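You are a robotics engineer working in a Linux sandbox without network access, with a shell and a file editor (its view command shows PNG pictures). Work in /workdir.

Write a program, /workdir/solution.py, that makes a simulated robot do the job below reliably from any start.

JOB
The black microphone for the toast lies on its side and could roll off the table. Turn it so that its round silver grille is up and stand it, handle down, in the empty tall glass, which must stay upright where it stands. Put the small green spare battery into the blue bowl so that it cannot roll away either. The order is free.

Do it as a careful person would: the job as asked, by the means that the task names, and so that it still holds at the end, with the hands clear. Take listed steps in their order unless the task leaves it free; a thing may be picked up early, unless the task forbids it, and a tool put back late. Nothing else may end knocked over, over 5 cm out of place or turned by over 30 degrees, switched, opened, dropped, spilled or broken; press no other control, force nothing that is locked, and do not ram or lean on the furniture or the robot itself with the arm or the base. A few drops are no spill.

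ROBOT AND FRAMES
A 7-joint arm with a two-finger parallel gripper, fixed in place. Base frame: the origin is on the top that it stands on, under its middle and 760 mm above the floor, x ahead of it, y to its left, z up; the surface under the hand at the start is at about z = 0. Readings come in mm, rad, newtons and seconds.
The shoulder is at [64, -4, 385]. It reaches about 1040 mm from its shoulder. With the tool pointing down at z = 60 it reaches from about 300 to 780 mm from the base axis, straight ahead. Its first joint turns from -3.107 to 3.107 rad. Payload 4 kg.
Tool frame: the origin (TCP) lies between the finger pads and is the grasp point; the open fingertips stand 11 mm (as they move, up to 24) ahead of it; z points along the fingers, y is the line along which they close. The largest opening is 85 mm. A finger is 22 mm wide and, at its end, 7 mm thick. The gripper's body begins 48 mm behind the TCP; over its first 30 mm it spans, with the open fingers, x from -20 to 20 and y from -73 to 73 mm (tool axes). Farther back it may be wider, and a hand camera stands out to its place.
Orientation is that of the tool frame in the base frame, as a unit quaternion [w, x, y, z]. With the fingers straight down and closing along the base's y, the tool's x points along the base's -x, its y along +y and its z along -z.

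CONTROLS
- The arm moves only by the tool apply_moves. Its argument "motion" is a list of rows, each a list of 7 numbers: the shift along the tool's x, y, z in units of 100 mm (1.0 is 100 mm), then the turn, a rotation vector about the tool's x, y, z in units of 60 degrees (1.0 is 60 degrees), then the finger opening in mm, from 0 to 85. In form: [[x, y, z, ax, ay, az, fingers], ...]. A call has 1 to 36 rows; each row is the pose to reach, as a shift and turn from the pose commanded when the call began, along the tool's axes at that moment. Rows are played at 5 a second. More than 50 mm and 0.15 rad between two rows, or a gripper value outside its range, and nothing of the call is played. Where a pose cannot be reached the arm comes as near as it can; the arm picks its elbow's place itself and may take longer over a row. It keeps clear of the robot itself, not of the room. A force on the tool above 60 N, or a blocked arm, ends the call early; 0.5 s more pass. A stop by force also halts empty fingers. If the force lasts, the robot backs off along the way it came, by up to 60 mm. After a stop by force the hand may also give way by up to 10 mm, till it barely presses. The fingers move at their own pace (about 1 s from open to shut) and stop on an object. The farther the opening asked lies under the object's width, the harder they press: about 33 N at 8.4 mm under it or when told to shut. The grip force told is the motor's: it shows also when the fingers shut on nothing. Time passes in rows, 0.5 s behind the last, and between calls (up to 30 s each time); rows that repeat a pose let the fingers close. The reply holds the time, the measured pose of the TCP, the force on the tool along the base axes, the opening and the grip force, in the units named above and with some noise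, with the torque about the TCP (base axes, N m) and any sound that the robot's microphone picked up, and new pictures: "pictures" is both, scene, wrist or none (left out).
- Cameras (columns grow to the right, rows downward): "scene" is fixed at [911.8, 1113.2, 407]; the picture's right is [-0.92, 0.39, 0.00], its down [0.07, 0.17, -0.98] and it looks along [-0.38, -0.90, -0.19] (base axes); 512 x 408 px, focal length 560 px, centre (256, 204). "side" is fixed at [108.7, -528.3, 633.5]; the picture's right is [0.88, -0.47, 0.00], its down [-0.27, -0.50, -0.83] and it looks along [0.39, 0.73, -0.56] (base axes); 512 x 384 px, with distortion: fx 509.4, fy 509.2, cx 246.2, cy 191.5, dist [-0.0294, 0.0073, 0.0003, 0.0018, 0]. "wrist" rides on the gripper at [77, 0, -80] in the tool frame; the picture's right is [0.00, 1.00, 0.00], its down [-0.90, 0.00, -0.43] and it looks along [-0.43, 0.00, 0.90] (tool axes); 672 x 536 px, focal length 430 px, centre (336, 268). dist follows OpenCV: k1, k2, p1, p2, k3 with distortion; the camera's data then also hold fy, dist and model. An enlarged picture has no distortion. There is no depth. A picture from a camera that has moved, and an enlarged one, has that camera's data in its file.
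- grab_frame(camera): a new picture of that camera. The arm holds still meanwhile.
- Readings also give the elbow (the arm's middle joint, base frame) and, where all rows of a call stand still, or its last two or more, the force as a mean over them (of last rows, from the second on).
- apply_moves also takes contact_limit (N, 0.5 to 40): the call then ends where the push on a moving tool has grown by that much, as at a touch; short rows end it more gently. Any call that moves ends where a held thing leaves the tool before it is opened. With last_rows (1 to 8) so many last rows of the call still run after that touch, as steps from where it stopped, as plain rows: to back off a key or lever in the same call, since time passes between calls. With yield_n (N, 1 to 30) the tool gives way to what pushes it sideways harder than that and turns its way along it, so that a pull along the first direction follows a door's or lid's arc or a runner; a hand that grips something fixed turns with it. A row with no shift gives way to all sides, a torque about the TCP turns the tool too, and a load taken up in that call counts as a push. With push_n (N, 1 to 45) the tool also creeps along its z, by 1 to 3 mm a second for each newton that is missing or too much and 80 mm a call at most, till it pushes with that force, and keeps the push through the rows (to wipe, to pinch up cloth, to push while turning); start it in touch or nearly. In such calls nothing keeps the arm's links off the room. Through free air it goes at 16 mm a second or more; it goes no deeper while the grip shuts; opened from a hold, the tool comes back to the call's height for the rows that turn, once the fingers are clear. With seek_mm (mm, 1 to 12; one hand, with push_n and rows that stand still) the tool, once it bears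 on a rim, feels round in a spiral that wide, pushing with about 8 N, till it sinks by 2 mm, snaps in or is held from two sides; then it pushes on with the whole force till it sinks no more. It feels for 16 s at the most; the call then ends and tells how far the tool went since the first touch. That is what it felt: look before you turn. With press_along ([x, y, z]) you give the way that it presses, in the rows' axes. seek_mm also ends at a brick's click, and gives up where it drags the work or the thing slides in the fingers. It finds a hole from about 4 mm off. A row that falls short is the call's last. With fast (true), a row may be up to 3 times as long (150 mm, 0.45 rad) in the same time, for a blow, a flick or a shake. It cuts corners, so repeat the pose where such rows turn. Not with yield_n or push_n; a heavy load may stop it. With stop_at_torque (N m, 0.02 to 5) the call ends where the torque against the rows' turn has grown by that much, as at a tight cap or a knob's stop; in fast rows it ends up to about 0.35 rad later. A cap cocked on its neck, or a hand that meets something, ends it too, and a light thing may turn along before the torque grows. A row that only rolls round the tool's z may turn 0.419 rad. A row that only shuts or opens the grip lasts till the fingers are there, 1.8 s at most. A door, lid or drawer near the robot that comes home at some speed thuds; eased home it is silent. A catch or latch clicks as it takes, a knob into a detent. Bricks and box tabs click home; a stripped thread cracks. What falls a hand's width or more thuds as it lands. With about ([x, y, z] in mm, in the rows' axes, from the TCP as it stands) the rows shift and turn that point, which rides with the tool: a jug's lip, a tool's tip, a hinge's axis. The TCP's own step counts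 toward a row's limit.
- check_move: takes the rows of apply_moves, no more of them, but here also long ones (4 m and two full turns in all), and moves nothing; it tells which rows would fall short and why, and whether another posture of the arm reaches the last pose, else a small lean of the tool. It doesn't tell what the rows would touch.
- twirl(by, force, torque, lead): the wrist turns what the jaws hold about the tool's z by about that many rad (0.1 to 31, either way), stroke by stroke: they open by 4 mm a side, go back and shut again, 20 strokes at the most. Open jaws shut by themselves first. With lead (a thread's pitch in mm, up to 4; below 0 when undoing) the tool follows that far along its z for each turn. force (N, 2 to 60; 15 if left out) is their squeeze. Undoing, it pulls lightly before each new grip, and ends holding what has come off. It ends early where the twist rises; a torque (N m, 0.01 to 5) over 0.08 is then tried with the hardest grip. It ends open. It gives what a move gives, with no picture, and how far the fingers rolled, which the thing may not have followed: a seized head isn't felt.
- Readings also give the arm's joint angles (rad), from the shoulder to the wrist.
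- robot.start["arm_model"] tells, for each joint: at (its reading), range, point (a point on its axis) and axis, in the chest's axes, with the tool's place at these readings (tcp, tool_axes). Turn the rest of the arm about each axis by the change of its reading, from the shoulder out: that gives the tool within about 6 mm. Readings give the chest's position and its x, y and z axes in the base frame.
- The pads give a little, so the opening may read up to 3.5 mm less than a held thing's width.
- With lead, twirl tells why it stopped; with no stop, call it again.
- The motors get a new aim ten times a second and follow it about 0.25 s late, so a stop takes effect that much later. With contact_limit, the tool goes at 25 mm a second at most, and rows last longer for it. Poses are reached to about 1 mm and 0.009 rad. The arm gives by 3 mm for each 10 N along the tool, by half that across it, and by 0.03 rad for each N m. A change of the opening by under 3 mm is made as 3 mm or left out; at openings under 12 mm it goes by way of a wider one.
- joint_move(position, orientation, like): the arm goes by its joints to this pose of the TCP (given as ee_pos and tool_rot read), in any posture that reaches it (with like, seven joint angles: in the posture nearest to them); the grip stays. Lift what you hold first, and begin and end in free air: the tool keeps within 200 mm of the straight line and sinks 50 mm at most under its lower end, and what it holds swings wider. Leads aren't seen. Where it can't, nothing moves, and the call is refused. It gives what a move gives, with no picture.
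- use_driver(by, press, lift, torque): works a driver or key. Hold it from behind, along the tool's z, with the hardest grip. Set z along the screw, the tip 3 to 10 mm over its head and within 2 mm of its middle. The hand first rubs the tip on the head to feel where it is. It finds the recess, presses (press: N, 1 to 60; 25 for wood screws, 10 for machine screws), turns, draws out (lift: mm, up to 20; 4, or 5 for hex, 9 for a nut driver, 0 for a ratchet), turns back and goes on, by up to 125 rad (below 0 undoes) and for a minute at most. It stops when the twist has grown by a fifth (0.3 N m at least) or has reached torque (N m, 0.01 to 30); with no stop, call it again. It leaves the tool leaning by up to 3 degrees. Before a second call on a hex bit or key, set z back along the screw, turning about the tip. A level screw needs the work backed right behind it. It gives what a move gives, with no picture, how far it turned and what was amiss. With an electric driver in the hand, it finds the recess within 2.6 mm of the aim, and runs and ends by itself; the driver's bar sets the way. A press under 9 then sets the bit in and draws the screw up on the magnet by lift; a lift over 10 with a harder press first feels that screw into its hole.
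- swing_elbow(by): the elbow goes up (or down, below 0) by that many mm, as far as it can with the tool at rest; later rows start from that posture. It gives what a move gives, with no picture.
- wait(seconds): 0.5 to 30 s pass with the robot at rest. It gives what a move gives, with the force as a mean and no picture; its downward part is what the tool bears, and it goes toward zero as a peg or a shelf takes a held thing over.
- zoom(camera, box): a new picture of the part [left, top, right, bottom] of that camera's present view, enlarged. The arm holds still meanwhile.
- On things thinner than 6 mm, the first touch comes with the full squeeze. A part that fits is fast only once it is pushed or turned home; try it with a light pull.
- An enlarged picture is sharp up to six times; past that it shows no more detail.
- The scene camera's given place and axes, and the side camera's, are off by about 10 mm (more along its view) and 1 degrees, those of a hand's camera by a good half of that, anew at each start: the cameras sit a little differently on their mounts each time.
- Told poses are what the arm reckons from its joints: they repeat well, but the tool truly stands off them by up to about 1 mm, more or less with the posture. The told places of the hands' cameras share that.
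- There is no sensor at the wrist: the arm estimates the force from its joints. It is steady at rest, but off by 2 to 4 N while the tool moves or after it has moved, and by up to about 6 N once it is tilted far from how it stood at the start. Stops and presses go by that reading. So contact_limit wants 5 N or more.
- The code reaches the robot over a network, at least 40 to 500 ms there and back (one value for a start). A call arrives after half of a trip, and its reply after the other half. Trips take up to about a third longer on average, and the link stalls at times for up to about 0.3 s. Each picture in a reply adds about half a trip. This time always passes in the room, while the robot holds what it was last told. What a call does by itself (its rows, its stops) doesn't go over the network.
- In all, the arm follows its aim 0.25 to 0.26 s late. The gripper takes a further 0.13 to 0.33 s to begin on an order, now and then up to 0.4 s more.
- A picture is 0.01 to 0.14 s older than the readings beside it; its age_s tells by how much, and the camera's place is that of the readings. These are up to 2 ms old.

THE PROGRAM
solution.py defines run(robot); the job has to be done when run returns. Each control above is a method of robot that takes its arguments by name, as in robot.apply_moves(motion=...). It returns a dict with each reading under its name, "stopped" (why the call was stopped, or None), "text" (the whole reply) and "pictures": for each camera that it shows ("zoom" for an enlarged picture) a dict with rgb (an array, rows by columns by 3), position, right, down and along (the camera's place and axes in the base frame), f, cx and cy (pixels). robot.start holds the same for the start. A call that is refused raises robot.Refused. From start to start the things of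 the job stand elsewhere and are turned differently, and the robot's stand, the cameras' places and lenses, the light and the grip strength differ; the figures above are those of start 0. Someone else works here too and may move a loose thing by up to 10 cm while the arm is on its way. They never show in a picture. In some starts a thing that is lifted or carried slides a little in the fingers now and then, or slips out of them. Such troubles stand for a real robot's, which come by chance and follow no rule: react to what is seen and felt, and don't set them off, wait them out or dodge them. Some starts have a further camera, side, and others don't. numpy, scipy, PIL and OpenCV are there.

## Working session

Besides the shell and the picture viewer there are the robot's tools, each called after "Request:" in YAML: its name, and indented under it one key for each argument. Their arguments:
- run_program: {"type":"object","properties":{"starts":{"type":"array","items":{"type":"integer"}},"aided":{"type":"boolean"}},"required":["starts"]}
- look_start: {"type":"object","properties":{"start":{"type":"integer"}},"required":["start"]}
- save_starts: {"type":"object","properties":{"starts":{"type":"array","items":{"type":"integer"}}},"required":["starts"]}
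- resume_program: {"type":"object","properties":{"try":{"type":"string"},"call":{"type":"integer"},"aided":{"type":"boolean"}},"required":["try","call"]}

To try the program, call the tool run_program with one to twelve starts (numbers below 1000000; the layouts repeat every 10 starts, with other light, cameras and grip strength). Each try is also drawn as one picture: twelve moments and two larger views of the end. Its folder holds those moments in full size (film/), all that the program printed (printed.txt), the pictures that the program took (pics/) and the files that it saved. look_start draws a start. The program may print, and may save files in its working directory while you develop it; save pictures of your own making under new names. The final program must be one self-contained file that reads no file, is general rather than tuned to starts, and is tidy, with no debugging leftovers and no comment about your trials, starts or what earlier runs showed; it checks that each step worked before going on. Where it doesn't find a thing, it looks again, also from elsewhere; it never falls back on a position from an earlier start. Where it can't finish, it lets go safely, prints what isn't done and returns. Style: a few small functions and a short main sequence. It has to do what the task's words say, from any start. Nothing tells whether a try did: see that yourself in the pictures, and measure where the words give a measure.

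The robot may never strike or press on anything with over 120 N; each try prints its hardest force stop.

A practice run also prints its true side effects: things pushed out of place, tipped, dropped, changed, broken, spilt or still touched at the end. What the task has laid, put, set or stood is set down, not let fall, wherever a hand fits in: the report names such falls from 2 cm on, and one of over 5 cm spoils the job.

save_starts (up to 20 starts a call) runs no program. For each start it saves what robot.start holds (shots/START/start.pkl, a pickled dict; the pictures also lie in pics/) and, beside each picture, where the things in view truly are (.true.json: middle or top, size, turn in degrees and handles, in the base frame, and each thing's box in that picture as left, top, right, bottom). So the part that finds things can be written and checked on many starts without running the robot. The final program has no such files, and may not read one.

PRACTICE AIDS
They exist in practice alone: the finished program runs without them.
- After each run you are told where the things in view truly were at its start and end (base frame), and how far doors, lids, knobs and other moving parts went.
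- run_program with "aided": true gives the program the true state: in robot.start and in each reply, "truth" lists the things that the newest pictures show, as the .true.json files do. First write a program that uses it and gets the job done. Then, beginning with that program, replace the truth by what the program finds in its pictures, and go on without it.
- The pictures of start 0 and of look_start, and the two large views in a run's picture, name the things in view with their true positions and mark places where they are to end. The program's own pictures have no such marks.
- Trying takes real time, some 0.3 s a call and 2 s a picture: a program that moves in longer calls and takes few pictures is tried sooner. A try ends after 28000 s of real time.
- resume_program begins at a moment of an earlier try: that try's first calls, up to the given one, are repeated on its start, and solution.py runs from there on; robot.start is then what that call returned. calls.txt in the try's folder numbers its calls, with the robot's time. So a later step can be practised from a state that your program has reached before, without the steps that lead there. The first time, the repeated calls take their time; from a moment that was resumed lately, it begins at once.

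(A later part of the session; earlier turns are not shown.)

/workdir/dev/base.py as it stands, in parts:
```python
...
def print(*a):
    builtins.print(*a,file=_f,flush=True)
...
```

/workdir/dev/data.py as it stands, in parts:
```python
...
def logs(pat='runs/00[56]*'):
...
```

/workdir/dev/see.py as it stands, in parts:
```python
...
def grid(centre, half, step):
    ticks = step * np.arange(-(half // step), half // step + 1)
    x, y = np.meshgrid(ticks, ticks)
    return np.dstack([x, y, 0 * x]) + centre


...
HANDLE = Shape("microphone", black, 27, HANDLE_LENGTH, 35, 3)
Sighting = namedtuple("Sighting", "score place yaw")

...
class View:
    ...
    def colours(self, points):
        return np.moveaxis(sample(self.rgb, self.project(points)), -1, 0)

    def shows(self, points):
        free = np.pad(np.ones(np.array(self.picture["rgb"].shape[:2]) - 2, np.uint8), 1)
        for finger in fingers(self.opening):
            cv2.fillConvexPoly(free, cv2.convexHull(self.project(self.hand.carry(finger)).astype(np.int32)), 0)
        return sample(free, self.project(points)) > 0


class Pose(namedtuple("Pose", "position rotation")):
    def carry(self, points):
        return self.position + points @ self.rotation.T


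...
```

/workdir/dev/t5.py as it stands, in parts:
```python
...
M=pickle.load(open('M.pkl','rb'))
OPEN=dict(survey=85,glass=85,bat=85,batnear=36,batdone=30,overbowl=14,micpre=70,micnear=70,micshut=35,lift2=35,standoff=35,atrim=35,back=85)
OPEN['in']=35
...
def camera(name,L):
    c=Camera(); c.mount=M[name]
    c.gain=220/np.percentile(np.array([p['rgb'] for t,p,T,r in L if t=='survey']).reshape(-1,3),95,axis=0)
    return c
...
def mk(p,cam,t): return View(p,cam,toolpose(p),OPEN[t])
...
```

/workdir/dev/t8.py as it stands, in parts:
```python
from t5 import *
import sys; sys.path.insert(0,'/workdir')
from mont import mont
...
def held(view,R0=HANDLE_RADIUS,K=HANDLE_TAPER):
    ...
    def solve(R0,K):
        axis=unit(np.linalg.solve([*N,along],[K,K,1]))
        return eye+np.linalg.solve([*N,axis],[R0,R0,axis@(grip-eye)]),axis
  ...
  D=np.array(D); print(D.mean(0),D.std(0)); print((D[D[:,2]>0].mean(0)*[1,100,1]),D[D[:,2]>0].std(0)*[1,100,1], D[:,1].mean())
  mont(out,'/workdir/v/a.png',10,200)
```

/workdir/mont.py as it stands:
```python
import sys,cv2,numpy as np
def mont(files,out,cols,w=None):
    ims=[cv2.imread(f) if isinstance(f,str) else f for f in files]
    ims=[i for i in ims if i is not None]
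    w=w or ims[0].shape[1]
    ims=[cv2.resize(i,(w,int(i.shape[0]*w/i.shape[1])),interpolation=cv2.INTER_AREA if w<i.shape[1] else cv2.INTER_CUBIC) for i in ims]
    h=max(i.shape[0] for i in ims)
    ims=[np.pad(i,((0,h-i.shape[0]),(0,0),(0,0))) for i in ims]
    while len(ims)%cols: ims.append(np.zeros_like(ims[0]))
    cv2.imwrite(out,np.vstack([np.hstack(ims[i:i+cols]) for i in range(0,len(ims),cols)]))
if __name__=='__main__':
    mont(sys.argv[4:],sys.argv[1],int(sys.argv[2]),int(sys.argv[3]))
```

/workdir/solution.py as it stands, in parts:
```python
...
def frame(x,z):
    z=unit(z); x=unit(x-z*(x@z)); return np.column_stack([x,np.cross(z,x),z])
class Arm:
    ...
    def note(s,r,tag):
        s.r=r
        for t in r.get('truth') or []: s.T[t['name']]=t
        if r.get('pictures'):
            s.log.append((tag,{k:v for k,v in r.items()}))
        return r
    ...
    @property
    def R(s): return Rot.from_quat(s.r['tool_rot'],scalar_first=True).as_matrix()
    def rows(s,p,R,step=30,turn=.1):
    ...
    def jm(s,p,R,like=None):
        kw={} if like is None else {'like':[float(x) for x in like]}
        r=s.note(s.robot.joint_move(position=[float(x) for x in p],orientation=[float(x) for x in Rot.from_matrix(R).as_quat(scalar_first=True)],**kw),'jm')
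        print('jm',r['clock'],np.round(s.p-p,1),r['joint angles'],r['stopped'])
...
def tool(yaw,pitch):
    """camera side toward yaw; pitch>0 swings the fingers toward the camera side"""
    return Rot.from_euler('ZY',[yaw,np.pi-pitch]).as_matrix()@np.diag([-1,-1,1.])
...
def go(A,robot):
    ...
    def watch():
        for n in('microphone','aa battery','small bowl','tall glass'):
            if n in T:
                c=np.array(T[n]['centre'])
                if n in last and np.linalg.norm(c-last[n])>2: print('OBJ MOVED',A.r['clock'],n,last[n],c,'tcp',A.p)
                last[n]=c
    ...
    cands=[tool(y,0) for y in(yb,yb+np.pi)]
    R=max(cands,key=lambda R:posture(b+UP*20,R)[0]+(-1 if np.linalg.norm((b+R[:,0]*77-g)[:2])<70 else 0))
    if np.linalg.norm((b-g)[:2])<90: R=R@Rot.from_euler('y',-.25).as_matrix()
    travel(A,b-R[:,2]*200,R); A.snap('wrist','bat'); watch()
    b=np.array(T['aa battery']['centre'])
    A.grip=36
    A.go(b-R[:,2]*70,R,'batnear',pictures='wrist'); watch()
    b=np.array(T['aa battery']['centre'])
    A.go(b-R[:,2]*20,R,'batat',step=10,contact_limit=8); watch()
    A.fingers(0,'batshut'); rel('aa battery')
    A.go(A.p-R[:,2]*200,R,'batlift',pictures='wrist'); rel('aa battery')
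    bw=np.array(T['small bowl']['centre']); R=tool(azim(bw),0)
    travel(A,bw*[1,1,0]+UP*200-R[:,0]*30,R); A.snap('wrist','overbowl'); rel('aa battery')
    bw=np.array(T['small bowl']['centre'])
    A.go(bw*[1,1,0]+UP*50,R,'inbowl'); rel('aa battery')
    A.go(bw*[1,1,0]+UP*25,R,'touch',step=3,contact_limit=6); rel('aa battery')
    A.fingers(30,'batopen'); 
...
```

```bash
cd /workdir/dev && cat > t12.py <<'EOF'
from t5 import *
import sys; sys.path.insert(0,'/workdir')
from mont import mont
out=[]
for name,L in logs():
    if name[4:] not in('start2','start6','start1'): continue
    cam=camera(name,L)
    P=grid(np.array([0,0,100.]),350,1)
    for t,p,T,r in L:
        if t in('glass','standoff','bat','back','survey'):
            v=mk(p,cam,t)
            if v.shows(grid(np.array([60,0,100.]),110,10)).mean()>.12:
                im=(np.moveaxis(v.colours(P),0,-1)/255)**.6*255*v.shows(P)[...,None]; im=np.clip(im,0,255).astype(np.uint8)[...,::-1].copy()
                for k in range(50,700,100): cv2.line(im,(k,0),(k,700),(0,0,255),1); cv2.line(im,(0,k),(700,k),(0,0,255),1)
                cv2.circle(im,(350,350),5,(0,255,0),-1); cv2.putText(im,name+t,(10,30),0,1,(0,255,255),2); out.append(im)
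print(len(out)); mont(out[:12],'/workdir/v/a.png',4,450)
EOF
python3 t12.py
```

```text
5
```

View /workdir/v/a.png

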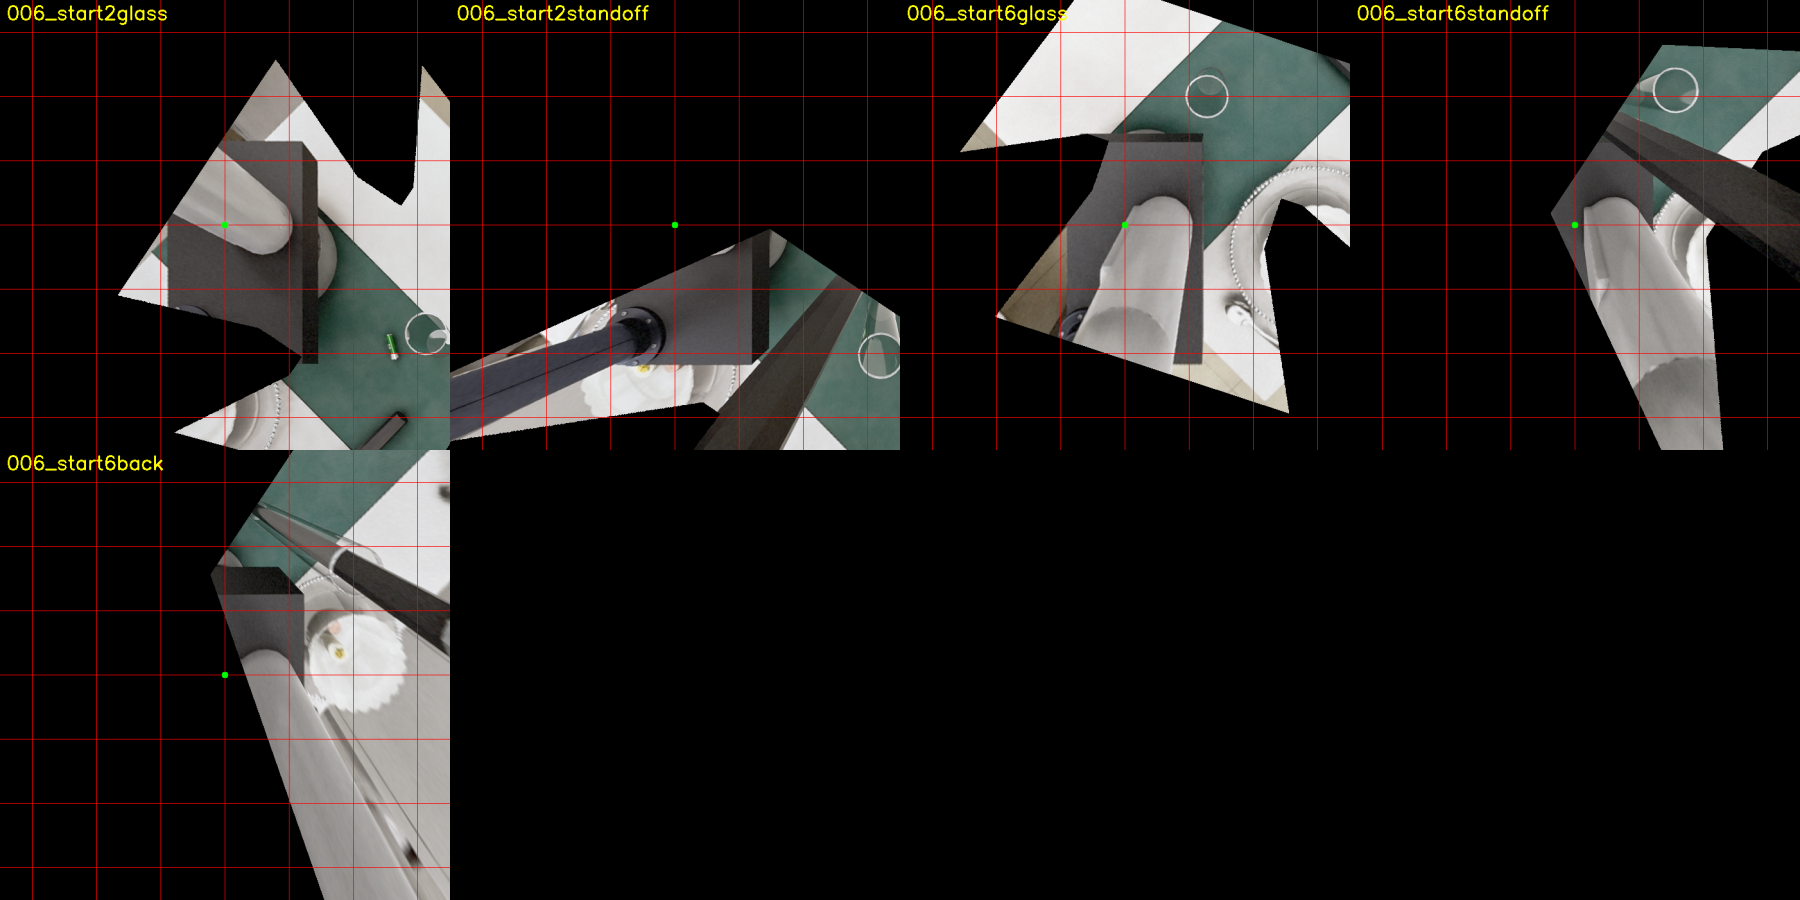

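View /workdir/start0/pics/000_scene.png

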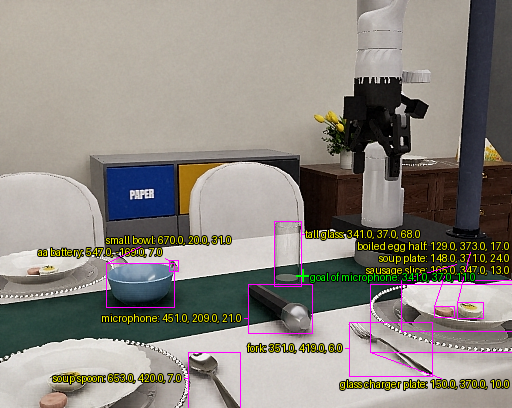

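```bash
cd /workdir && cat > dev/main.py <<'EOF'
"""Put the spare battery into the blue bowl and stand the microphone in the tall glass.

Everything is found with the wrist camera. Lengths are in mm and angles in rad,
in the base frame unless said otherwise.
"""
from collections import namedtuple
from contextlib import suppress

import cv2
import numpy as np
from scipy.optimize import least_squares
from scipy.spatial.transform import Rotation

UP = np.array([0, 0, 1.0])

# The robot.
SHOULDER = np.array([60, 0, 385.0])
UPPER_ARM, FOREARM, HAND = 421.0, 314.5, 309.5
JOINT_LIMITS = np.array([3.05, 2.2, 3.05, 2.53, 3.05, 2.04, 3.05])
CAMERA = np.array([77.3, 0, -79])  # in the tool frame
CAMERA_DOWN = 0.445  # tool pitch at which the camera looks straight down
STAND = [(x, y, 100, 25) for x in np.linspace(-70, 102, 6) for y in np.linspace(-110, 197, 10)]
TRAVEL_Z = 260

# The things.
RIM_RADIUS, RIM_Z, GLASS_FLOOR = 29.4, 134.5, 11
HANDLE_LENGTH = 161
GRIP_AT = 146  # from the handle's end: the fingers stay just above the rim
GRIP_RADIUS, HANDLE_TAPER = 17.1, 0.013
GRIP_DEPTH = 8  # from the TCP to the handle's axis
GRIP_PITCH = 0.49  # a slanted grip keeps the wrist above the glass when the microphone is upright

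# Rings of overview pictures: camera radius, camera height, azimuths in degrees.
SURVEYS = ((440, 560, (76, 38, 0, -38, -76)),
           (600, 470, (-90, -60, -30, 0, 30, 60)),
           (320, 520, (57, 19, -19, -57, -95)))
ATTEMPTS = 4


class Setback(Exception):
    """A step did not work."""


class Slip(Setback):
    """The held thing has left the fingers."""


# Geometry

class Pose(namedtuple("Pose", "position rotation")):
    def carry(self, points):
        """Tool frame to base frame."""
        return self.position + points @ self.rotation.T

    def shifted(self, shift):
        return Pose(self.position + shift, self.rotation)

    def at_height(self, z):
        return Pose(at_height(self.position, z), self.rotation)


def unit(vector):
    return np.asarray(vector) / np.linalg.norm(vector)


def heading(yaw):
    return np.array([np.cos(yaw), np.sin(yaw), 0])


def azimuth(point):
    return np.arctan2(point[1], point[0] - SHOULDER[0])


def at_height(point, z):
    return np.append(point[:2], z)


def apart(a, b):
    return np.linalg.norm((a - b)[..., :2], axis=-1)


def grid(centre, half, step):
    ticks = step * np.arange(-(half // step), half // step + 1)
    x, y = np.meshgrid(ticks, ticks)
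    return np.dstack([x, y, 0 * x]) + centre


def block(*spans):
    return np.stack(np.meshgrid(*(np.linspace(*span, 7) for span in spans)), -1).reshape(-1, 3)


def tool_pose(yaw, pitch, local, place):
    """The pose that brings the tool point `local` to `place`.

    The camera's side faces `yaw`; `pitch` swings the fingers from straight down toward that side.
    """
    rotation = Rotation.from_euler("ZYZ", [yaw, np.pi - pitch, np.pi]).as_matrix()
    return Pose(place - rotation @ local, rotation)


def posture(pose):
    """(room to the nearest joint limit, joint angles) of the best elbow-up posture for a pose."""
    wrist = pose.position - HAND * pose.rotation[:, 2] - SHOULDER
    reach = np.linalg.norm(wrist)
    if not UPPER_ARM - FOREARM < reach < UPPER_ARM + FOREARM:
        return -1, None
    q4 = np.arccos((reach ** 2 - UPPER_ARM ** 2 - FOREARM ** 2) / (2 * UPPER_ARM * FOREARM))
    lean = np.arccos(wrist[2] / reach) - np.arctan2(FOREARM * np.sin(q4), UPPER_ARM + FOREARM * np.cos(q4))
    flange = Rotation.from_matrix(pose.rotation) * Rotation.from_euler("z", np.pi)
    options = []
    for swivel in (0, -0.25, 0.25, -0.5, 0.5):
        upper = Rotation.from_rotvec(unit(wrist) * swivel) * Rotation.from_euler(
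            "ZY", [np.arctan2(wrist[1], wrist[0]), lean])
        q1, q2, q3 = upper.as_euler("ZYZ")
        if abs(q3) > np.pi / 2:
            q1, q2, q3 = q1 - np.sign(q1) * np.pi, -q2, q3 - np.sign(q3) * np.pi
        q5, q6, q7 = ((upper * Rotation.from_euler("y", q4)).inv() * flange).as_euler("ZYZ")
        joints = np.array([q1, q2, -q3, q4, -q5, q6, -q7])
        options.append((min(*(JOINT_LIMITS - abs(joints)), q6, 0.5) - 0.3 * abs(swivel), joints))
    return max(options, key=lambda option: option[0])


def fingers(opening):
    """Points of the two fingers with their links, in the tool frame."""
    inner, tip = opening / 2 - 1, 24 - 13 * (opening / 85) ** 3
    finger = np.vstack([block((-12, 12), (inner, inner + 10), (-30, tip)),
                        block((-20, 20), (inner, opening / 4 + 52), (-48, -40))])
    return finger, finger * [1, -1, 1]


def ease(pose, opening, obstacles):
    """How well the hand can come down to a pose: 1 with room to spare, below 0 not at all.

    Obstacles are upright cylinders (x, y, top, radius).
    """
    body = [block((-20, 20), (-73, 73), (-80, -48)), block((-42, 42), (-42, 42), (-200, -80)),
            block((55, 95), (-30, 30), (-100, -62))]
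    hand = pose.carry(np.vstack([*fingers(opening), *body]))[:, None]
    things = np.array(STAND + obstacles)
    gap = np.maximum(apart(hand, things[:, :3]) - things[:, 3], hand[..., 2] - things[:, 2]).min()
    room = min(posture(pose)[0], posture(pose.shifted(UP * 170))[0])
    return min(1, gap / 20, room / 0.3)


def easiest(options, rate):
    """The best rated option; of nearly equal ones the first."""
    ratings = [rate(option) - 0.005 * rank for rank, option in enumerate(options)]
    if max(ratings) < 0:
        raise Setback("there is no room for the hand")
    return options[np.argmax(ratings)]


# Seeing

def ramp(value, zero, one):
    return np.clip((value - zero) / (one - zero), 0, 1)


def green(r, g, b):
    return ramp((g - np.maximum(r, b)) / (g + 15), 0.18, 0.28)


def blue(r, g, b):
    return ramp((b - r) / (b + 15), 0.10, 0.18) * ramp((b - g) / (b + 15), 0.02, 0.08)


def black(r, g, b):
    return ramp(g, 95, 70) * ramp(abs(g - r) / (g + 15), 0.22, 0.12)


# A coloured patch as seen from above, and the least score that counts as a find.
Shape = namedtuple("Shape", "name colour z length width corner least")
BATTERY = Shape("battery", green, 9, 40, 14, 2, 0.35)
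BOWL = Shape("bowl", blue, 60, 136, 136, 68, 0.55)
HANDLE = Shape("microphone", black, 27, HANDLE_LENGTH, 35, 3, 0.63)

Sighting = namedtuple("Sighting", "score place yaw")


class Camera:
    """What all wrist pictures share: the mount's error (mm, degrees) and the colour balance."""

    def __init__(self):
        self.mount = np.zeros(6)
        self.gain = np.ones(3)


class View:
    """A wrist picture, with the tool's pose and opening at that time."""

    def __init__(self, picture, camera, tool, opening):
        self.picture, self.camera, self.tool, self.opening = picture, camera, tool, opening
        self.centre = np.array([picture["cx"], picture["cy"]]) - 0.5

    @property
    def rgb(self):
        return (self.picture["rgb"] * self.camera.gain).astype(np.float32)

    @property
    def eye(self):
        told = np.column_stack([self.picture[key] for key in ("right", "down", "along")])
        shift, turn = np.split(self.camera.mount, 2)
        return Pose(self.picture["position"] + told @ shift,
                    told @ Rotation.from_rotvec(turn, degrees=True).as_matrix())

    def project(self, points):
        local = (points - self.eye.position) @ self.eye.rotation
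        return self.centre + self.picture["f"] * local[..., :2] / np.maximum(local[..., 2:], 1)

    def ray(self, pixel):
        return self.eye.rotation @ np.append((pixel - self.centre) / self.picture["f"], 1)

    def on_plane(self, pixel, z):
        start, ray = self.eye.position, self.ray(pixel)
        return start + ray * (z - start[2]) / ray[2]

    def colours(self, points):
        return np.moveaxis(sample(self.rgb, self.project(points)), -1, 0)

    def shows(self, points):
        """Which points are in the picture and not behind a finger."""
        free = np.pad(np.ones(np.array(self.picture["rgb"].shape[:2]) - 2, np.uint8), 1)
        for finger in fingers(self.opening):
            outline = cv2.convexHull(self.project(self.tool.carry(finger)).astype(np.int32))
            cv2.fillConvexPoly(free, outline, 0)
        return sample(free, self.project(points)) > 0


def sample(image, pixels):
    return cv2.remap(image, pixels.astype(np.float32), None, cv2.INTER_LINEAR, borderMode=cv2.BORDER_REPLICATE)


def best(sightings):
    return max(sightings, key=lambda sighting: sighting.score)


def summit(scores, points, yaw=0):
    return Sighting(scores.max(), points.reshape(-1, 3)[scores.argmax()], yaw)


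def stencil(shape, yaw, step):
    """A filter that gives the mean inside the shape less the mean around it."""
    points = grid(0, shape.length / 2 + 14, step)
    along = abs(points @ heading(yaw)) - shape.length / 2 + shape.corner
    across = abs(points @ heading(yaw + np.pi / 2)) - shape.width / 2 + shape.corner
    outside = np.hypot(np.maximum(along, 0), np.maximum(across, 0)) - shape.corner
    body = ramp(outside, step / 2, -step / 2)
    border = (outside < 10) * (1 - body)
    return body / body.sum() - border / border.sum()


def match(view, shape, centre, reach, step, yaws):
    points = grid(at_height(centre, shape.z), reach + shape.length / 2 + 14, step)
    colour = np.where(view.shows(points), shape.colour(*view.colours(points)), 0.25).astype(np.float32)
    near = apart(points, centre) < reach
    return best(summit(near * cv2.filter2D(colour, -1, stencil(shape, yaw, step)), points, yaw)
                for yaw in (yaws if shape.length > shape.width else [0]))


def locate(view, shape, centre, reach):
    """The best match within reach of a point. The microphone's yaw points away from its grille."""
    rough = match(view, shape, centre, reach, 2.0, np.arange(0, np.pi, 0.09))
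    seen = match(view, shape, rough.place, 8, 0.7, rough.yaw + np.linspace(-0.1, 0.1, 15))
    if shape is not HANDLE:
        return seen

    def grille_behind(yaw):
        middle = seen.place - heading(yaw) * (HANDLE_LENGTH / 2 + 28)
        points = grid(middle, 45, 1.0)
        return ring_scores(view, points, 25, 2.5)[apart(points, middle) < 8].max()

    return seen._replace(yaw=max(seen.yaw, seen.yaw + np.pi, key=grille_behind))


def ring_scores(view, points, radius=RIM_RADIUS, width=1.3):
    """How well the edges, faint or strong, follow a level circle round each point of a grid."""
    step = points[0, 1, 0] - points[0, 0, 0]
    grey = cv2.GaussianBlur(view.colours(points).mean(0), (0, 0), 0.7)
    gx, gy = cv2.Sobel(grey, -1, 1, 0), cv2.Sobel(grey, -1, 0, 1)
    grain = np.median(cv2.Sobel(cv2.GaussianBlur(view.rgb.mean(2), (0, 0), 0.7), -1, 1, 0) ** 2)
    power = gx * gx + gy * gy + 12 * grain + 0.1
    x, y, _ = np.moveaxis(grid(0, radius + 3 * width + step, step), 2, 0)
    ring = np.exp(-0.5 * ((np.hypot(x, y) - radius) / width) ** 2)
    ring, twice = ring / ring.sum(), 2 * np.arctan2(y, x)
    return (cv2.filter2D((gx * gx - gy * gy) / power, -1, ring * np.cos(twice))
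            + cv2.filter2D(2 * gx * gy / power, -1, ring * np.sin(twice)))


def locate_rim(view, centre, reach):
    points = grid(centre, reach + 36, 0.5)
    scores = ring_scores(view, points) * (apart(points, centre) < reach)
    top = summit(scores, points)
    weights = (apart(points, top.place) < 3) * np.maximum(scores - 0.8 * top.score, 1e-9)
    return top._replace(place=np.average(points, (0, 1), weights)) if top.score > 0 else top


def likely_rims(views, count=4):
    """The places at the rim's height where the views agree most on a ring."""
    points = grid(at_height(SHOULDER, RIM_Z), 800, 1.25)
    slack = cv2.getStructuringElement(cv2.MORPH_ELLIPSE, (11, 11))
    votes = 0
    for view in views:
        off_bowl = 1 - cv2.blur(blue(*view.colours(points)), (48, 48))
        votes += view.shows(points) * (off_bowl * cv2.dilate(ring_scores(view, points), slack) - 0.15)
    for _ in range(count):
        place = summit(votes, points).place
        votes *= apart(points, place) > 50
        yield place


def calibrate(camera, close, distant, rim):
    """Fit the camera's mount so that all views agree on the rim. Gives the rim, or None if they do not."""
    before = camera.mount
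    for reach in (22, 5):
        sightings = [(view, locate_rim(view, rim, reach)) for view in close + distant]
        marks = [(view, view.project(seen.place)) for view, seen in sightings if seen.score > 0.3]

        def errors(guess):
            camera.mount = guess[:6]
            misses = [(view.on_plane(pixel, RIM_Z)[:2] - guess[6:]) * 500 / np.linalg.norm(view.eye.position - rim)
                      for view, pixel in marks]
            return np.concatenate([*misses, guess[:3] / 5, guess[3:6] / 0.6])

        fit = least_squares(errors, np.append(camera.mount, rim[:2]), loss="soft_l1", f_scale=1.5)
        camera.mount, rim = fit.x[:6], at_height(fit.x[6:], RIM_Z)
    if all(seen.score > 0.35 for _, seen in sightings[:len(close)]) and abs(fit.fun[:2 * len(close)]).max() < 3:
        return rim
    camera.mount = before
    return None


def handle_edge(view, side):
    """Two pixels on the left (-1) or right (1) outline of the held handle."""
    rgb = cv2.GaussianBlur(view.rgb, (0, 0), 1)
    rise = np.maximum(side * cv2.Sobel(rgb @ np.float32([-1, 2, 0]), -1, 1, 0) / 8, 0)
    inside = np.roll(black(*np.moveaxis(rgb, -1, 0)), 7 * side, 1)
    edges = inside * rise / (cv2.dilate(rise, np.ones((1, 13))) + 3)
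    rows = np.arange(5, 290, 3.0)
    offset, slope = (part.reshape(-1, 1) for part in np.mgrid[40:95:0.25, -0.03:0.16:0.002])
    columns = view.project(view.tool.position)[0] + side * (offset + slope * (rows - rows[-1]))
    lines = np.stack(np.broadcast_arrays(columns, rows), -1)
    scores = sample(edges, lines).mean(1)
    if scores.max() < 0.35:
        raise Setback("the handle is not seen in the fingers")
    return lines[scores.argmax(), [0, -1]]


def measure_hold(view):
    """How the microphone sits in the fingers: its slant from the tool's x, and its end in the tool frame.

    Each outline spans a plane with the camera, and the tapered handle touches both planes.
    """
    rotation = view.tool.rotation
    eye = (view.eye.position - view.tool.position) @ rotation
    normals = [unit(np.cross(*map(view.ray, handle_edge(view, side)))) @ rotation for side in (-1, 1)]
    normals = [normal * np.sign(-normal @ eye) for normal in normals]
    along = unit(np.cross(*normals))
    axis = unit(np.linalg.solve([*normals, along * np.sign(along[0])], [-HANDLE_TAPER, -HANDLE_TAPER, 1]))
    gripped = eye + np.linalg.solve([*normals, axis], [GRIP_RADIUS, GRIP_RADIUS, axis @ (UP * GRIP_DEPTH - eye)])
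    slant = np.arctan2(axis[2], axis[0])
    if abs(axis[1]) > 0.08 or np.linalg.norm(gripped - UP * GRIP_DEPTH) > 25 or not 0.15 < slant < 1.25:
        raise Setback("the microphone sits badly in the fingers")
    return slant, (gripped + axis * GRIP_AT) * [1, 0, 1]


def stands_in_glass(view, rim):
    axis = np.linspace(at_height(rim, 50), at_height(rim, 150), 50)[None]
    return (black(*view.colours(axis)) * view.shows(axis)).mean() > 0.6


# Moving

class Arm:
    def __init__(self, robot):
        self.robot, self.camera = robot, Camera()
        self.reading, self.grip = robot.start, 85
        self.taken_from = None  # where the held thing was grasped

    @property
    def pose(self):
        rotation = Rotation.from_quat(self.reading["tool_rot"], scalar_first=True).as_matrix()
        return Pose(np.array(self.reading["ee_pos"], float), rotation)

    @property
    def opening(self):
        return self.reading["opening"]

    def command(self, control, **arguments):
        """Run a control, and check that a held thing is still held."""
        width = self.opening
        try:
            self.reading = control(**arguments)
        except self.robot.Refused as refusal:
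            raise Setback(f"a move was refused: {refusal}") from None
        if self.taken_from and self.opening < 0.6 * width:
            self.taken_from = None
            raise Slip("it slipped out of the fingers")

    def check_arrival(self, goal):
        turn = Rotation.from_matrix(self.pose.rotation.T @ goal.rotation).magnitude()
        if np.linalg.norm(self.pose.position - goal.position) > 8 or turn > 0.08:
            raise Setback(f"the hand did not arrive: {self.reading['stopped'] or 'out of reach'}")

    def move(self, goal, step=30, touch=None):
        """Go in a straight line. With `touch` (N), stop at such a push and tell whether there was one."""
        shift = (goal.position - self.pose.position) @ self.pose.rotation
        turn = Rotation.from_matrix(self.pose.rotation.T @ goal.rotation).as_rotvec()
        count = int(min(36, 1 + max(np.linalg.norm(shift) / step, np.linalg.norm(turn) / 0.1)))
        whole = np.append(shift / 100, turn / np.radians(60))
        rows = [(whole * row / count).tolist() + [float(self.grip)] for row in range(1, count + 1)]
        self.command(self.robot.apply_moves, motion=rows, **({"contact_limit": touch} if touch else {}))
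        if touch and self.reading["stopped"]:
            return True
        self.check_arrival(goal)
        return False

    def rise(self, z=TRAVEL_Z):
        if self.pose.position[2] < z - 5:
            self.move(self.pose.at_height(z))

    def travel(self, goal):
        """Go through free air, changing the posture as needed."""
        room, joints = posture(goal)
        if room < 0:
            raise Setback("a place is out of reach")
        turn = Rotation.from_matrix(goal.rotation).as_quat(scalar_first=True)
        self.command(self.robot.joint_move, position=goal.position.tolist(), orientation=turn.tolist(),
                     like=joints.tolist())
        self.check_arrival(goal)

    def set_grip(self, opening):
        self.grip = opening
        self.command(self.robot.apply_moves, motion=[[0, 0, 0, 0, 0, 0, float(opening)]] * 2)

    def let_go(self, wider):
        """Open the fingers by that much and draw them straight back."""
        self.taken_from = None
        self.set_grip(min(85, self.opening + wider))
        self.move(self.pose.shifted(-130 * self.pose.rotation[:, 2]), step=15)

    def look(self):
        picture = self.robot.grab_frame(camera="wrist")["pictures"]["wrist"]
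        return View(picture, self.camera, self.pose, self.opening)

    def look_from(self, poses):
        self.travel(easiest(poses, lambda pose: min(1, posture(pose)[0] / 0.35)))
        return self.look()


# Searching

class Table:
    """What is known of the table: the overview pictures, and the middle of the glass's rim."""

    def __init__(self, arm):
        self.arm, self.surveys = arm, {}
        self.arm.set_grip(85)
        self.balance_colours(self.survey(SURVEYS[0]))
        self.rim = self.find_glass()

    def survey(self, ring):
        if ring not in self.surveys:
            radius, z, azimuths = ring
            self.surveys[ring] = [
                self.arm.look_from([tool_pose(yaw, CAMERA_DOWN, CAMERA, at_height(SHOULDER, z) + heading(yaw) * radius)])
                for yaw in np.radians(azimuths)]
        return self.surveys[ring]

    def balance_colours(self, views):
        white = np.percentile([view.picture["rgb"] for view in views], 95, axis=(0, 1, 2))
        self.arm.camera.gain = 220 / white

    def look_at_rim(self, rim, side, distance):
        aim = CAMERA + distance * unit([-0.26, -0.3 * side, 0.97])
        return self.arm.look_from([tool_pose(azimuth(rim) + side * turn, pitch, aim, rim)
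                                   for pitch in (0.26, 0, 0.5, -0.18) for turn in (1.4, 1.0, 0.5)])

    def find_glass(self):
        """Check the likely places from three sides, which also calibrates the camera."""
        for views in map(self.survey, SURVEYS):
            for guess in likely_rims(views):
                with suppress(Setback):
                    above = self.look_at_rim(guess, 0, 300)
                    seen = locate_rim(above, guess, 130)
                    if seen.score > 0.4:
                        close = [above] + [self.look_at_rim(seen.place, side, 205) for side in (-1, 1)]
                        rim = calibrate(self.arm.camera, close, views, seen.place)
                        if rim is not None:
                            return rim
        raise Setback("the glass was not found")

    def find(self, shape):
        for views in map(self.survey, SURVEYS):
            seen = best(locate(view, shape, view.eye.position, 450) for view in views)
            if seen.score > shape.least:
                return seen
        raise Setback(f"the {shape.name} was not found")

    def obstacles(self, *shapes):
        """The glass and those of the given things that the overview shows, as upright cylinders."""
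        cylinders = [(*self.rim, RIM_RADIUS + 2)]
        for shape in shapes:
            seen = best(locate(view, shape, view.eye.position, 450) for view in self.survey(SURVEYS[0]))
            if seen.score > shape.least:
                cylinders += ([(*seen.place, shape.width / 2)] if shape is BOWL else
                              [(*at_height(seen.place + heading(seen.yaw) * along, 50), 25)
                               for along in range(-115, 80, 20)])
        return cylinders


def look_again(arm, shape, last):
    """Find a thing in the present view, allowing for its having been moved."""
    seen = locate(arm.look(), shape, last.place, 140)
    if seen.score < shape.least:
        raise Setback(f"the {shape.name} is no longer where it was")
    if shape is BATTERY and np.cos(seen.yaw - last.yaw) < 0:
        return seen._replace(yaw=seen.yaw + np.pi)
    return seen


def has_moved(seen, last):
    return apart(seen.place, last.place) > 15 or np.cos(seen.yaw - last.yaw) < np.cos(0.2)


# Handling

class Grasp(namedtuple("Grasp", "along z turn pitch depth opening width")):
    """A grasp `along` a thing's axis at height z, `depth` ahead of the TCP, where it is `width` wide."""

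    def pose(self, seen):
        place = at_height(seen.place + heading(seen.yaw) * self.along, self.z)
        return tool_pose(seen.yaw + self.turn, self.pitch, UP * self.depth, place)


BATTERY_GRASPS = [Grasp(0, 7 + 8 * abs(pitch), turn + flip, pitch, depth, opening, width)
                  for turn, depth, opening, width in ((0, 20, 36, 14), (np.pi / 2, 18, 74, 50))
                  for pitch in (0, 0.2, -0.2, 0.35, -0.35) for flip in (0, np.pi)]
HANDLE_GRASPS = [Grasp(HANDLE_LENGTH / 2 - GRIP_AT, 23, turn, GRIP_PITCH, GRIP_DEPTH, 70, 36)
                 for turn in (0, 0.15, -0.15, 0.3, -0.3)]


def approach(arm, shape, seen, grasps, obstacles):
    """Come down over a thing until two looks in a row show it at rest. Gives the grasp and its pose."""
    for _ in range(4):
        grasp = easiest(grasps, lambda grasp: ease(grasp.pose(seen), grasp.opening, obstacles))
        arm.travel(grasp.pose(seen).at_height(TRAVEL_Z))
        arm.set_grip(grasp.opening)
        last, seen = seen, look_again(arm, shape, seen)
        if not has_moved(seen, last):
            arm.move(grasp.pose(seen).at_height(150))
            last, seen = seen, look_again(arm, shape, seen)
            if not has_moved(seen, last):
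                return grasp, grasp.pose(seen)
            arm.rise()
    raise Setback(f"the {shape.name} does not keep still")


def pick_up(arm, shape, seen, grasps, obstacles):
    grasp, pose = approach(arm, shape, seen, grasps, obstacles)
    arm.move(pose.shifted(UP * 50))
    arm.move(pose, step=10, touch=10)
    arm.set_grip(0)
    if abs(arm.opening - grasp.width) > 4:
        raise Setback(f"the fingers missed the {shape.name}")
    arm.taken_from = arm.pose
    arm.move(arm.pose.shifted(UP * 20), step=5)
    arm.rise()


def lower_into_bowl(arm, bowl, obstacles):
    def over(bowl, turn, pitch):
        return tool_pose(azimuth(bowl.place) + turn, pitch, UP * 20, at_height(bowl.place, 0))

    for _ in range(4):
        way = easiest([(turn, pitch) for pitch in (0, 0.25, 0.5) for turn in (0, -0.8, 0.8, -1.6, 1.6)],
                      lambda way: ease(over(bowl, *way), 40, obstacles))
        arm.travel(over(bowl, *way).at_height(TRAVEL_Z))
        last, bowl = bowl, look_again(arm, BOWL, bowl)
        if not has_moved(bowl, last):
            break
    else:
        raise Setback("the bowl does not keep still")
    bottom = over(bowl, *way)
    arm.move(bottom.shifted(UP * 85))
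    if (arm.move(bottom.shifted(UP * 30), step=10, touch=6) or not arm.move(bottom, step=3, touch=6)):
        raise Setback("the battery did not meet the bowl's floor")
    return bowl


def in_bowl(battery, bowl):
    return apart(battery.place, bowl.place) < 50


def stow_battery(arm, table):
    bowl, battery = table.find(BOWL), table.find(BATTERY)
    if in_bowl(battery, bowl):
        return
    pick_up(arm, BATTERY, battery, BATTERY_GRASPS, table.obstacles(BOWL, HANDLE))
    bowl = lower_into_bowl(arm, bowl, table.obstacles())
    arm.let_go(16)
    arm.rise()
    if not in_bowl(look_again(arm, BATTERY, bowl), look_again(arm, BOWL, bowl)):
        raise Setback("the battery is not in the bowl")


def upright(hold, yaw, place):
    """The pose that holds the microphone upright with its end at a place."""
    slant, end = hold
    return tool_pose(yaw, slant - np.pi / 2, end, place)


def relocate_rim(arm, rim, yaw):
    """Look down at the glass past the held handle, from one side or else from the other."""
    poses = [tool_pose(yaw, GRIP_PITCH, CAMERA, rim + UP * 280 - heading(yaw) * 45 + heading(yaw + side) * 120)
             for side in (np.pi / 2, -np.pi / 2)]
    for pose in sorted(poses, key=lambda pose: -posture(pose)[0]):
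        view = arm.look_from([pose])
        for reach, least in ((8, 0.33), (130, 0.4)):
            seen = locate_rim(view, rim, reach)
            if seen.score > least:
                return seen.place, view
    raise Setback("the glass is no longer where it was")


def carry_to_glass(arm, table):
    """Bring the microphone next to the glass. Gives the hold and the side from which to put it in."""
    obstacles, hold = table.obstacles(BOWL)[1:], measure_hold(arm.look())
    turns = np.radians([-90, -75, -105, -60, -120, -45, -135, 90, 75, 105, 60, 120, 45, 135])
    for _ in range(4):
        floor = at_height(table.rim, GLASS_FLOOR)
        yaw = easiest(azimuth(floor) + turns, lambda yaw: ease(upright(hold, yaw, floor), 85, obstacles))
        last, (table.rim, view) = table.rim, relocate_rim(arm, table.rim, yaw)
        hold = measure_hold(view)
        if apart(table.rim, last) < 8:
            return hold, yaw
    raise Setback("the glass does not keep still")


def lower_into_glass(arm, rim, hold, yaw):
    arm.travel(upright(hold, yaw, rim + UP * 45))
    for height in (25, 12):
        hold = measure_hold(arm.look())
        arm.move(upright(hold, yaw, rim + UP * height))
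    floor = upright(hold, yaw, at_height(rim, GLASS_FLOOR))
    if arm.move(floor.shifted(UP * 15), step=15, touch=6):
        raise Setback("the handle caught on the glass")
    arm.look()
    if not arm.move(floor.shifted(-UP * 8), step=2, touch=6):
        raise Setback("the handle did not meet the glass's floor")
    arm.look()


def stand_microphone(arm, table):
    pick_up(arm, HANDLE, table.find(HANDLE), HANDLE_GRASPS, table.obstacles(BOWL))
    hold, yaw = carry_to_glass(arm, table)
    with suppress(Slip):  # it may have slid home by itself: the look below tells
        lower_into_glass(arm, table.rim, hold, yaw)
    arm.let_go(85)
    home = upright(hold, yaw, at_height(table.rim, GLASS_FLOOR))
    arm.move(home.shifted(-130 * home.rotation[:, 2]))
    if not stands_in_glass(arm.look(), table.rim):
        raise Setback("the microphone is not seen standing in the glass")
    arm.rise(330)


def back_off(arm):
    """Put a held thing down where it came from, and go up clear of everything."""
    source = arm.taken_from
    if source:
        with suppress(Setback):
            arm.rise(340)
            arm.travel(source.at_height(340))
            arm.move(source.at_height(140))
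        with suppress(Setback):
            arm.move(arm.pose.at_height(source.position[2]), step=10, touch=8)
    with suppress(Setback):
        arm.let_go(30)
    with suppress(Setback):
        arm.rise(340)


def run(robot):
    arm, table = Arm(robot), None
    for job, name in ((stow_battery, "battery into the bowl"), (stand_microphone, "microphone into the glass")):
        for _ in range(ATTEMPTS):
            try:
                table = table or Table(arm)
                job(arm, table)
                print(f"Done: {name}.")
                break
            except Setback as setback:
                print(f"Setback: {setback}.")
                back_off(arm)
                table = None
        else:
            print(f"NOT DONE: {name}.")
EOF
cat > dev/hooks.py <<'EOF'


# ---- development hooks ----
import pickle as _pk, inspect as _in, time as _tm
_LOG=[]; _T={}; _F=open('dbg.txt','w'); _LAST={}
np.set_printoptions(precision=1,suppress=True,linewidth=220)
def _p(*a): print(*a,file=_F,flush=True)
def _who(): return '<'.join(f.function for f in _in.stack()[2:6] if not f.function.startswith('_') and f.function not in('run','<listcomp>','<lambda>'))
def _note(r):
    for t in r.get('truth') or []:
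        _T[t['name']]=t
        if t['name'] in('microphone','aa battery','small bowl','tall glass'):
            c=np.array(t['centre'])
            if t['name'] in _LAST and np.linalg.norm(c-_LAST[t['name']])>2: _p('   TRUE',t['name'],_LAST[t['name']],'->',c,t['yaw'],t['tilt'])
            _LAST[t['name']]=c
_cmd=Arm.command
def _command(self,control,**kw):
    try: _cmd(self,control,**kw)
    finally:
        r=self.reading; _note(r); _p(r['clock'],_who(),r['ee_pos'],'open',r['opening'],'F',r['ft_force'],'q',np.array(r['joint angles']),r['stopped'] or '')
Arm.command=_command
def _look(self):
    r=self.robot.grab_frame(camera='wrist'); _note(r)
    v=View(r['pictures']['wrist'],self.camera,self.pose,self.opening)
    _LOG.append(dict(tag=_who(),picture=v.picture,tool=tuple(v.tool),opening=v.opening,T=dict(_T),mount=self.camera.mount.copy(),gain=self.camera.gain.copy(),clock=self.reading['clock']))
    _p('   look',len(_LOG)-1,_who())
    return v
Arm.look=_look
def _wrap(name,show):
    f=globals()[name]
    def _g(*a,**k):
        r=f(*a,**k); _p('   =',name,show(a,r)); return r
    globals()[name]=_g
_s=lambda r:'%.2f %s %.1f'%(r.score,r.place,np.degrees(r.yaw))
_wrap('locate',lambda a,r:a[1].name+' '+_s(r))
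_wrap('locate_rim',lambda a,r:'%d '%a[2]+_s(r))
_wrap('calibrate',lambda a,r:'%s %s true %s'%(r,a[0].mount,_T.get('glass',{}).get('top')))
_wrap('measure_hold',lambda a,r:'%.1f %s'%(np.degrees(r[0]),r[1]))
_wrap('stands_in_glass',lambda a,r:r)
_wrap('easiest',lambda a,r:'%s rated %.2f'%([i for i,o in enumerate(a[0]) if o is r or (np.isscalar(o) and o==r)],a[1](r)))
_run=run
def run(robot):
    _note(robot.start)
    try: _run(robot)
    finally: _pk.dump(_LOG,open('log2.pkl','wb'))
EOF
cat dev/main.py dev/hooks.py > solution.py && python3 -c "import ast;ast.parse(open('solution.py').read())" && wc -l dev/main.py && df -h /workdir | tail -1
```

```text
696 dev/main.py
/dev/vda        252G  2.2G   79G   3% /
```

Request:
run_program:
  starts: [0,1]
  aided: true

```text
start 0: the program ran to its end; ended at 153 s after 64 calls; force stops 0; side effects: none; picture: runs/007_start0/film.png
truly, at the start (base frame, mm): microphone middle [451.0, 209.0, 21.0], turned 180.0 degrees; glass top [341.0, 37.0, 11.0], turned -157.0 degrees; aa battery middle [547.0, -169.0, 7.0], turned 82.0 degrees; small bowl middle [670.0, 20.0, 31.0], turned -90.0 degrees; fork middle [351.0, 419.0, 6.0], turned -88.0 degrees; sausage slice middle [165.0, 347.0, 13.0], turned -90.0 degrees; soup plate middle [148.0, 371.0, 24.0], turned -1.0 degrees; glass charger plate middle [150.0, 370.0, 10.0], turned 96.0 degrees; boiled egg half middle [129.0, 373.0, 17.0], turned -98.0 degrees; tall glass middle [341.0, 37.0, 68.0], turned -157.0 degrees; soup spoon middle [653.0, 420.0, 7.0], turned -90.0 degrees
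truly, at the end (base frame, mm): microphone middle [342.0, 35.0, 120.0], turned -163.0 degrees; glass top [341.0, 37.0, 11.0], turned -157.0 degrees; aa battery middle [668.0, 12.0, 11.0], turned 2.0 degrees; small bowl middle [670.0, 20.0, 31.0], turned -90.0 degrees; tall glass middle [341.0, 37.0, 68.0], turned -157.0 degrees
Done: battery into the bowl.
Done: microphone into the glass.

start 1: the program ran to its end; ended at 165 s after 64 calls; force stops 0; side effects: none; picture: runs/007_start1/film.png
truly, at the start (base frame, mm): microphone middle [451.0, 159.0, 21.0], turned 180.0 degrees; glass top [515.0, -263.0, 11.0], turned 82.0 degrees; aa battery middle [514.0, -189.0, 7.0], turned 72.0 degrees; small bowl middle [670.0, -30.0, 31.0], turned -90.0 degrees; tall glass middle [515.0, -263.0, 68.0], turned 82.0 degrees; fork middle [650.0, -303.0, 6.0], turned 93.0 degrees
truly, at the end (base frame, mm): microphone middle [514.0, -265.0, 120.0], turned 159.0 degrees; glass top [515.0, -263.0, 11.0], turned 82.0 degrees; aa battery middle [667.0, -28.0, 11.0], turned -2.0 degrees; small bowl middle [670.0, -30.0, 31.0], turned -90.0 degrees; tall glass middle [515.0, -263.0, 68.0], turned 82.0 degrees; fork middle [650.0, -303.0, 6.0], turned 93.0 degrees
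Done: battery into the bowl.
Done: microphone into the glass.
```

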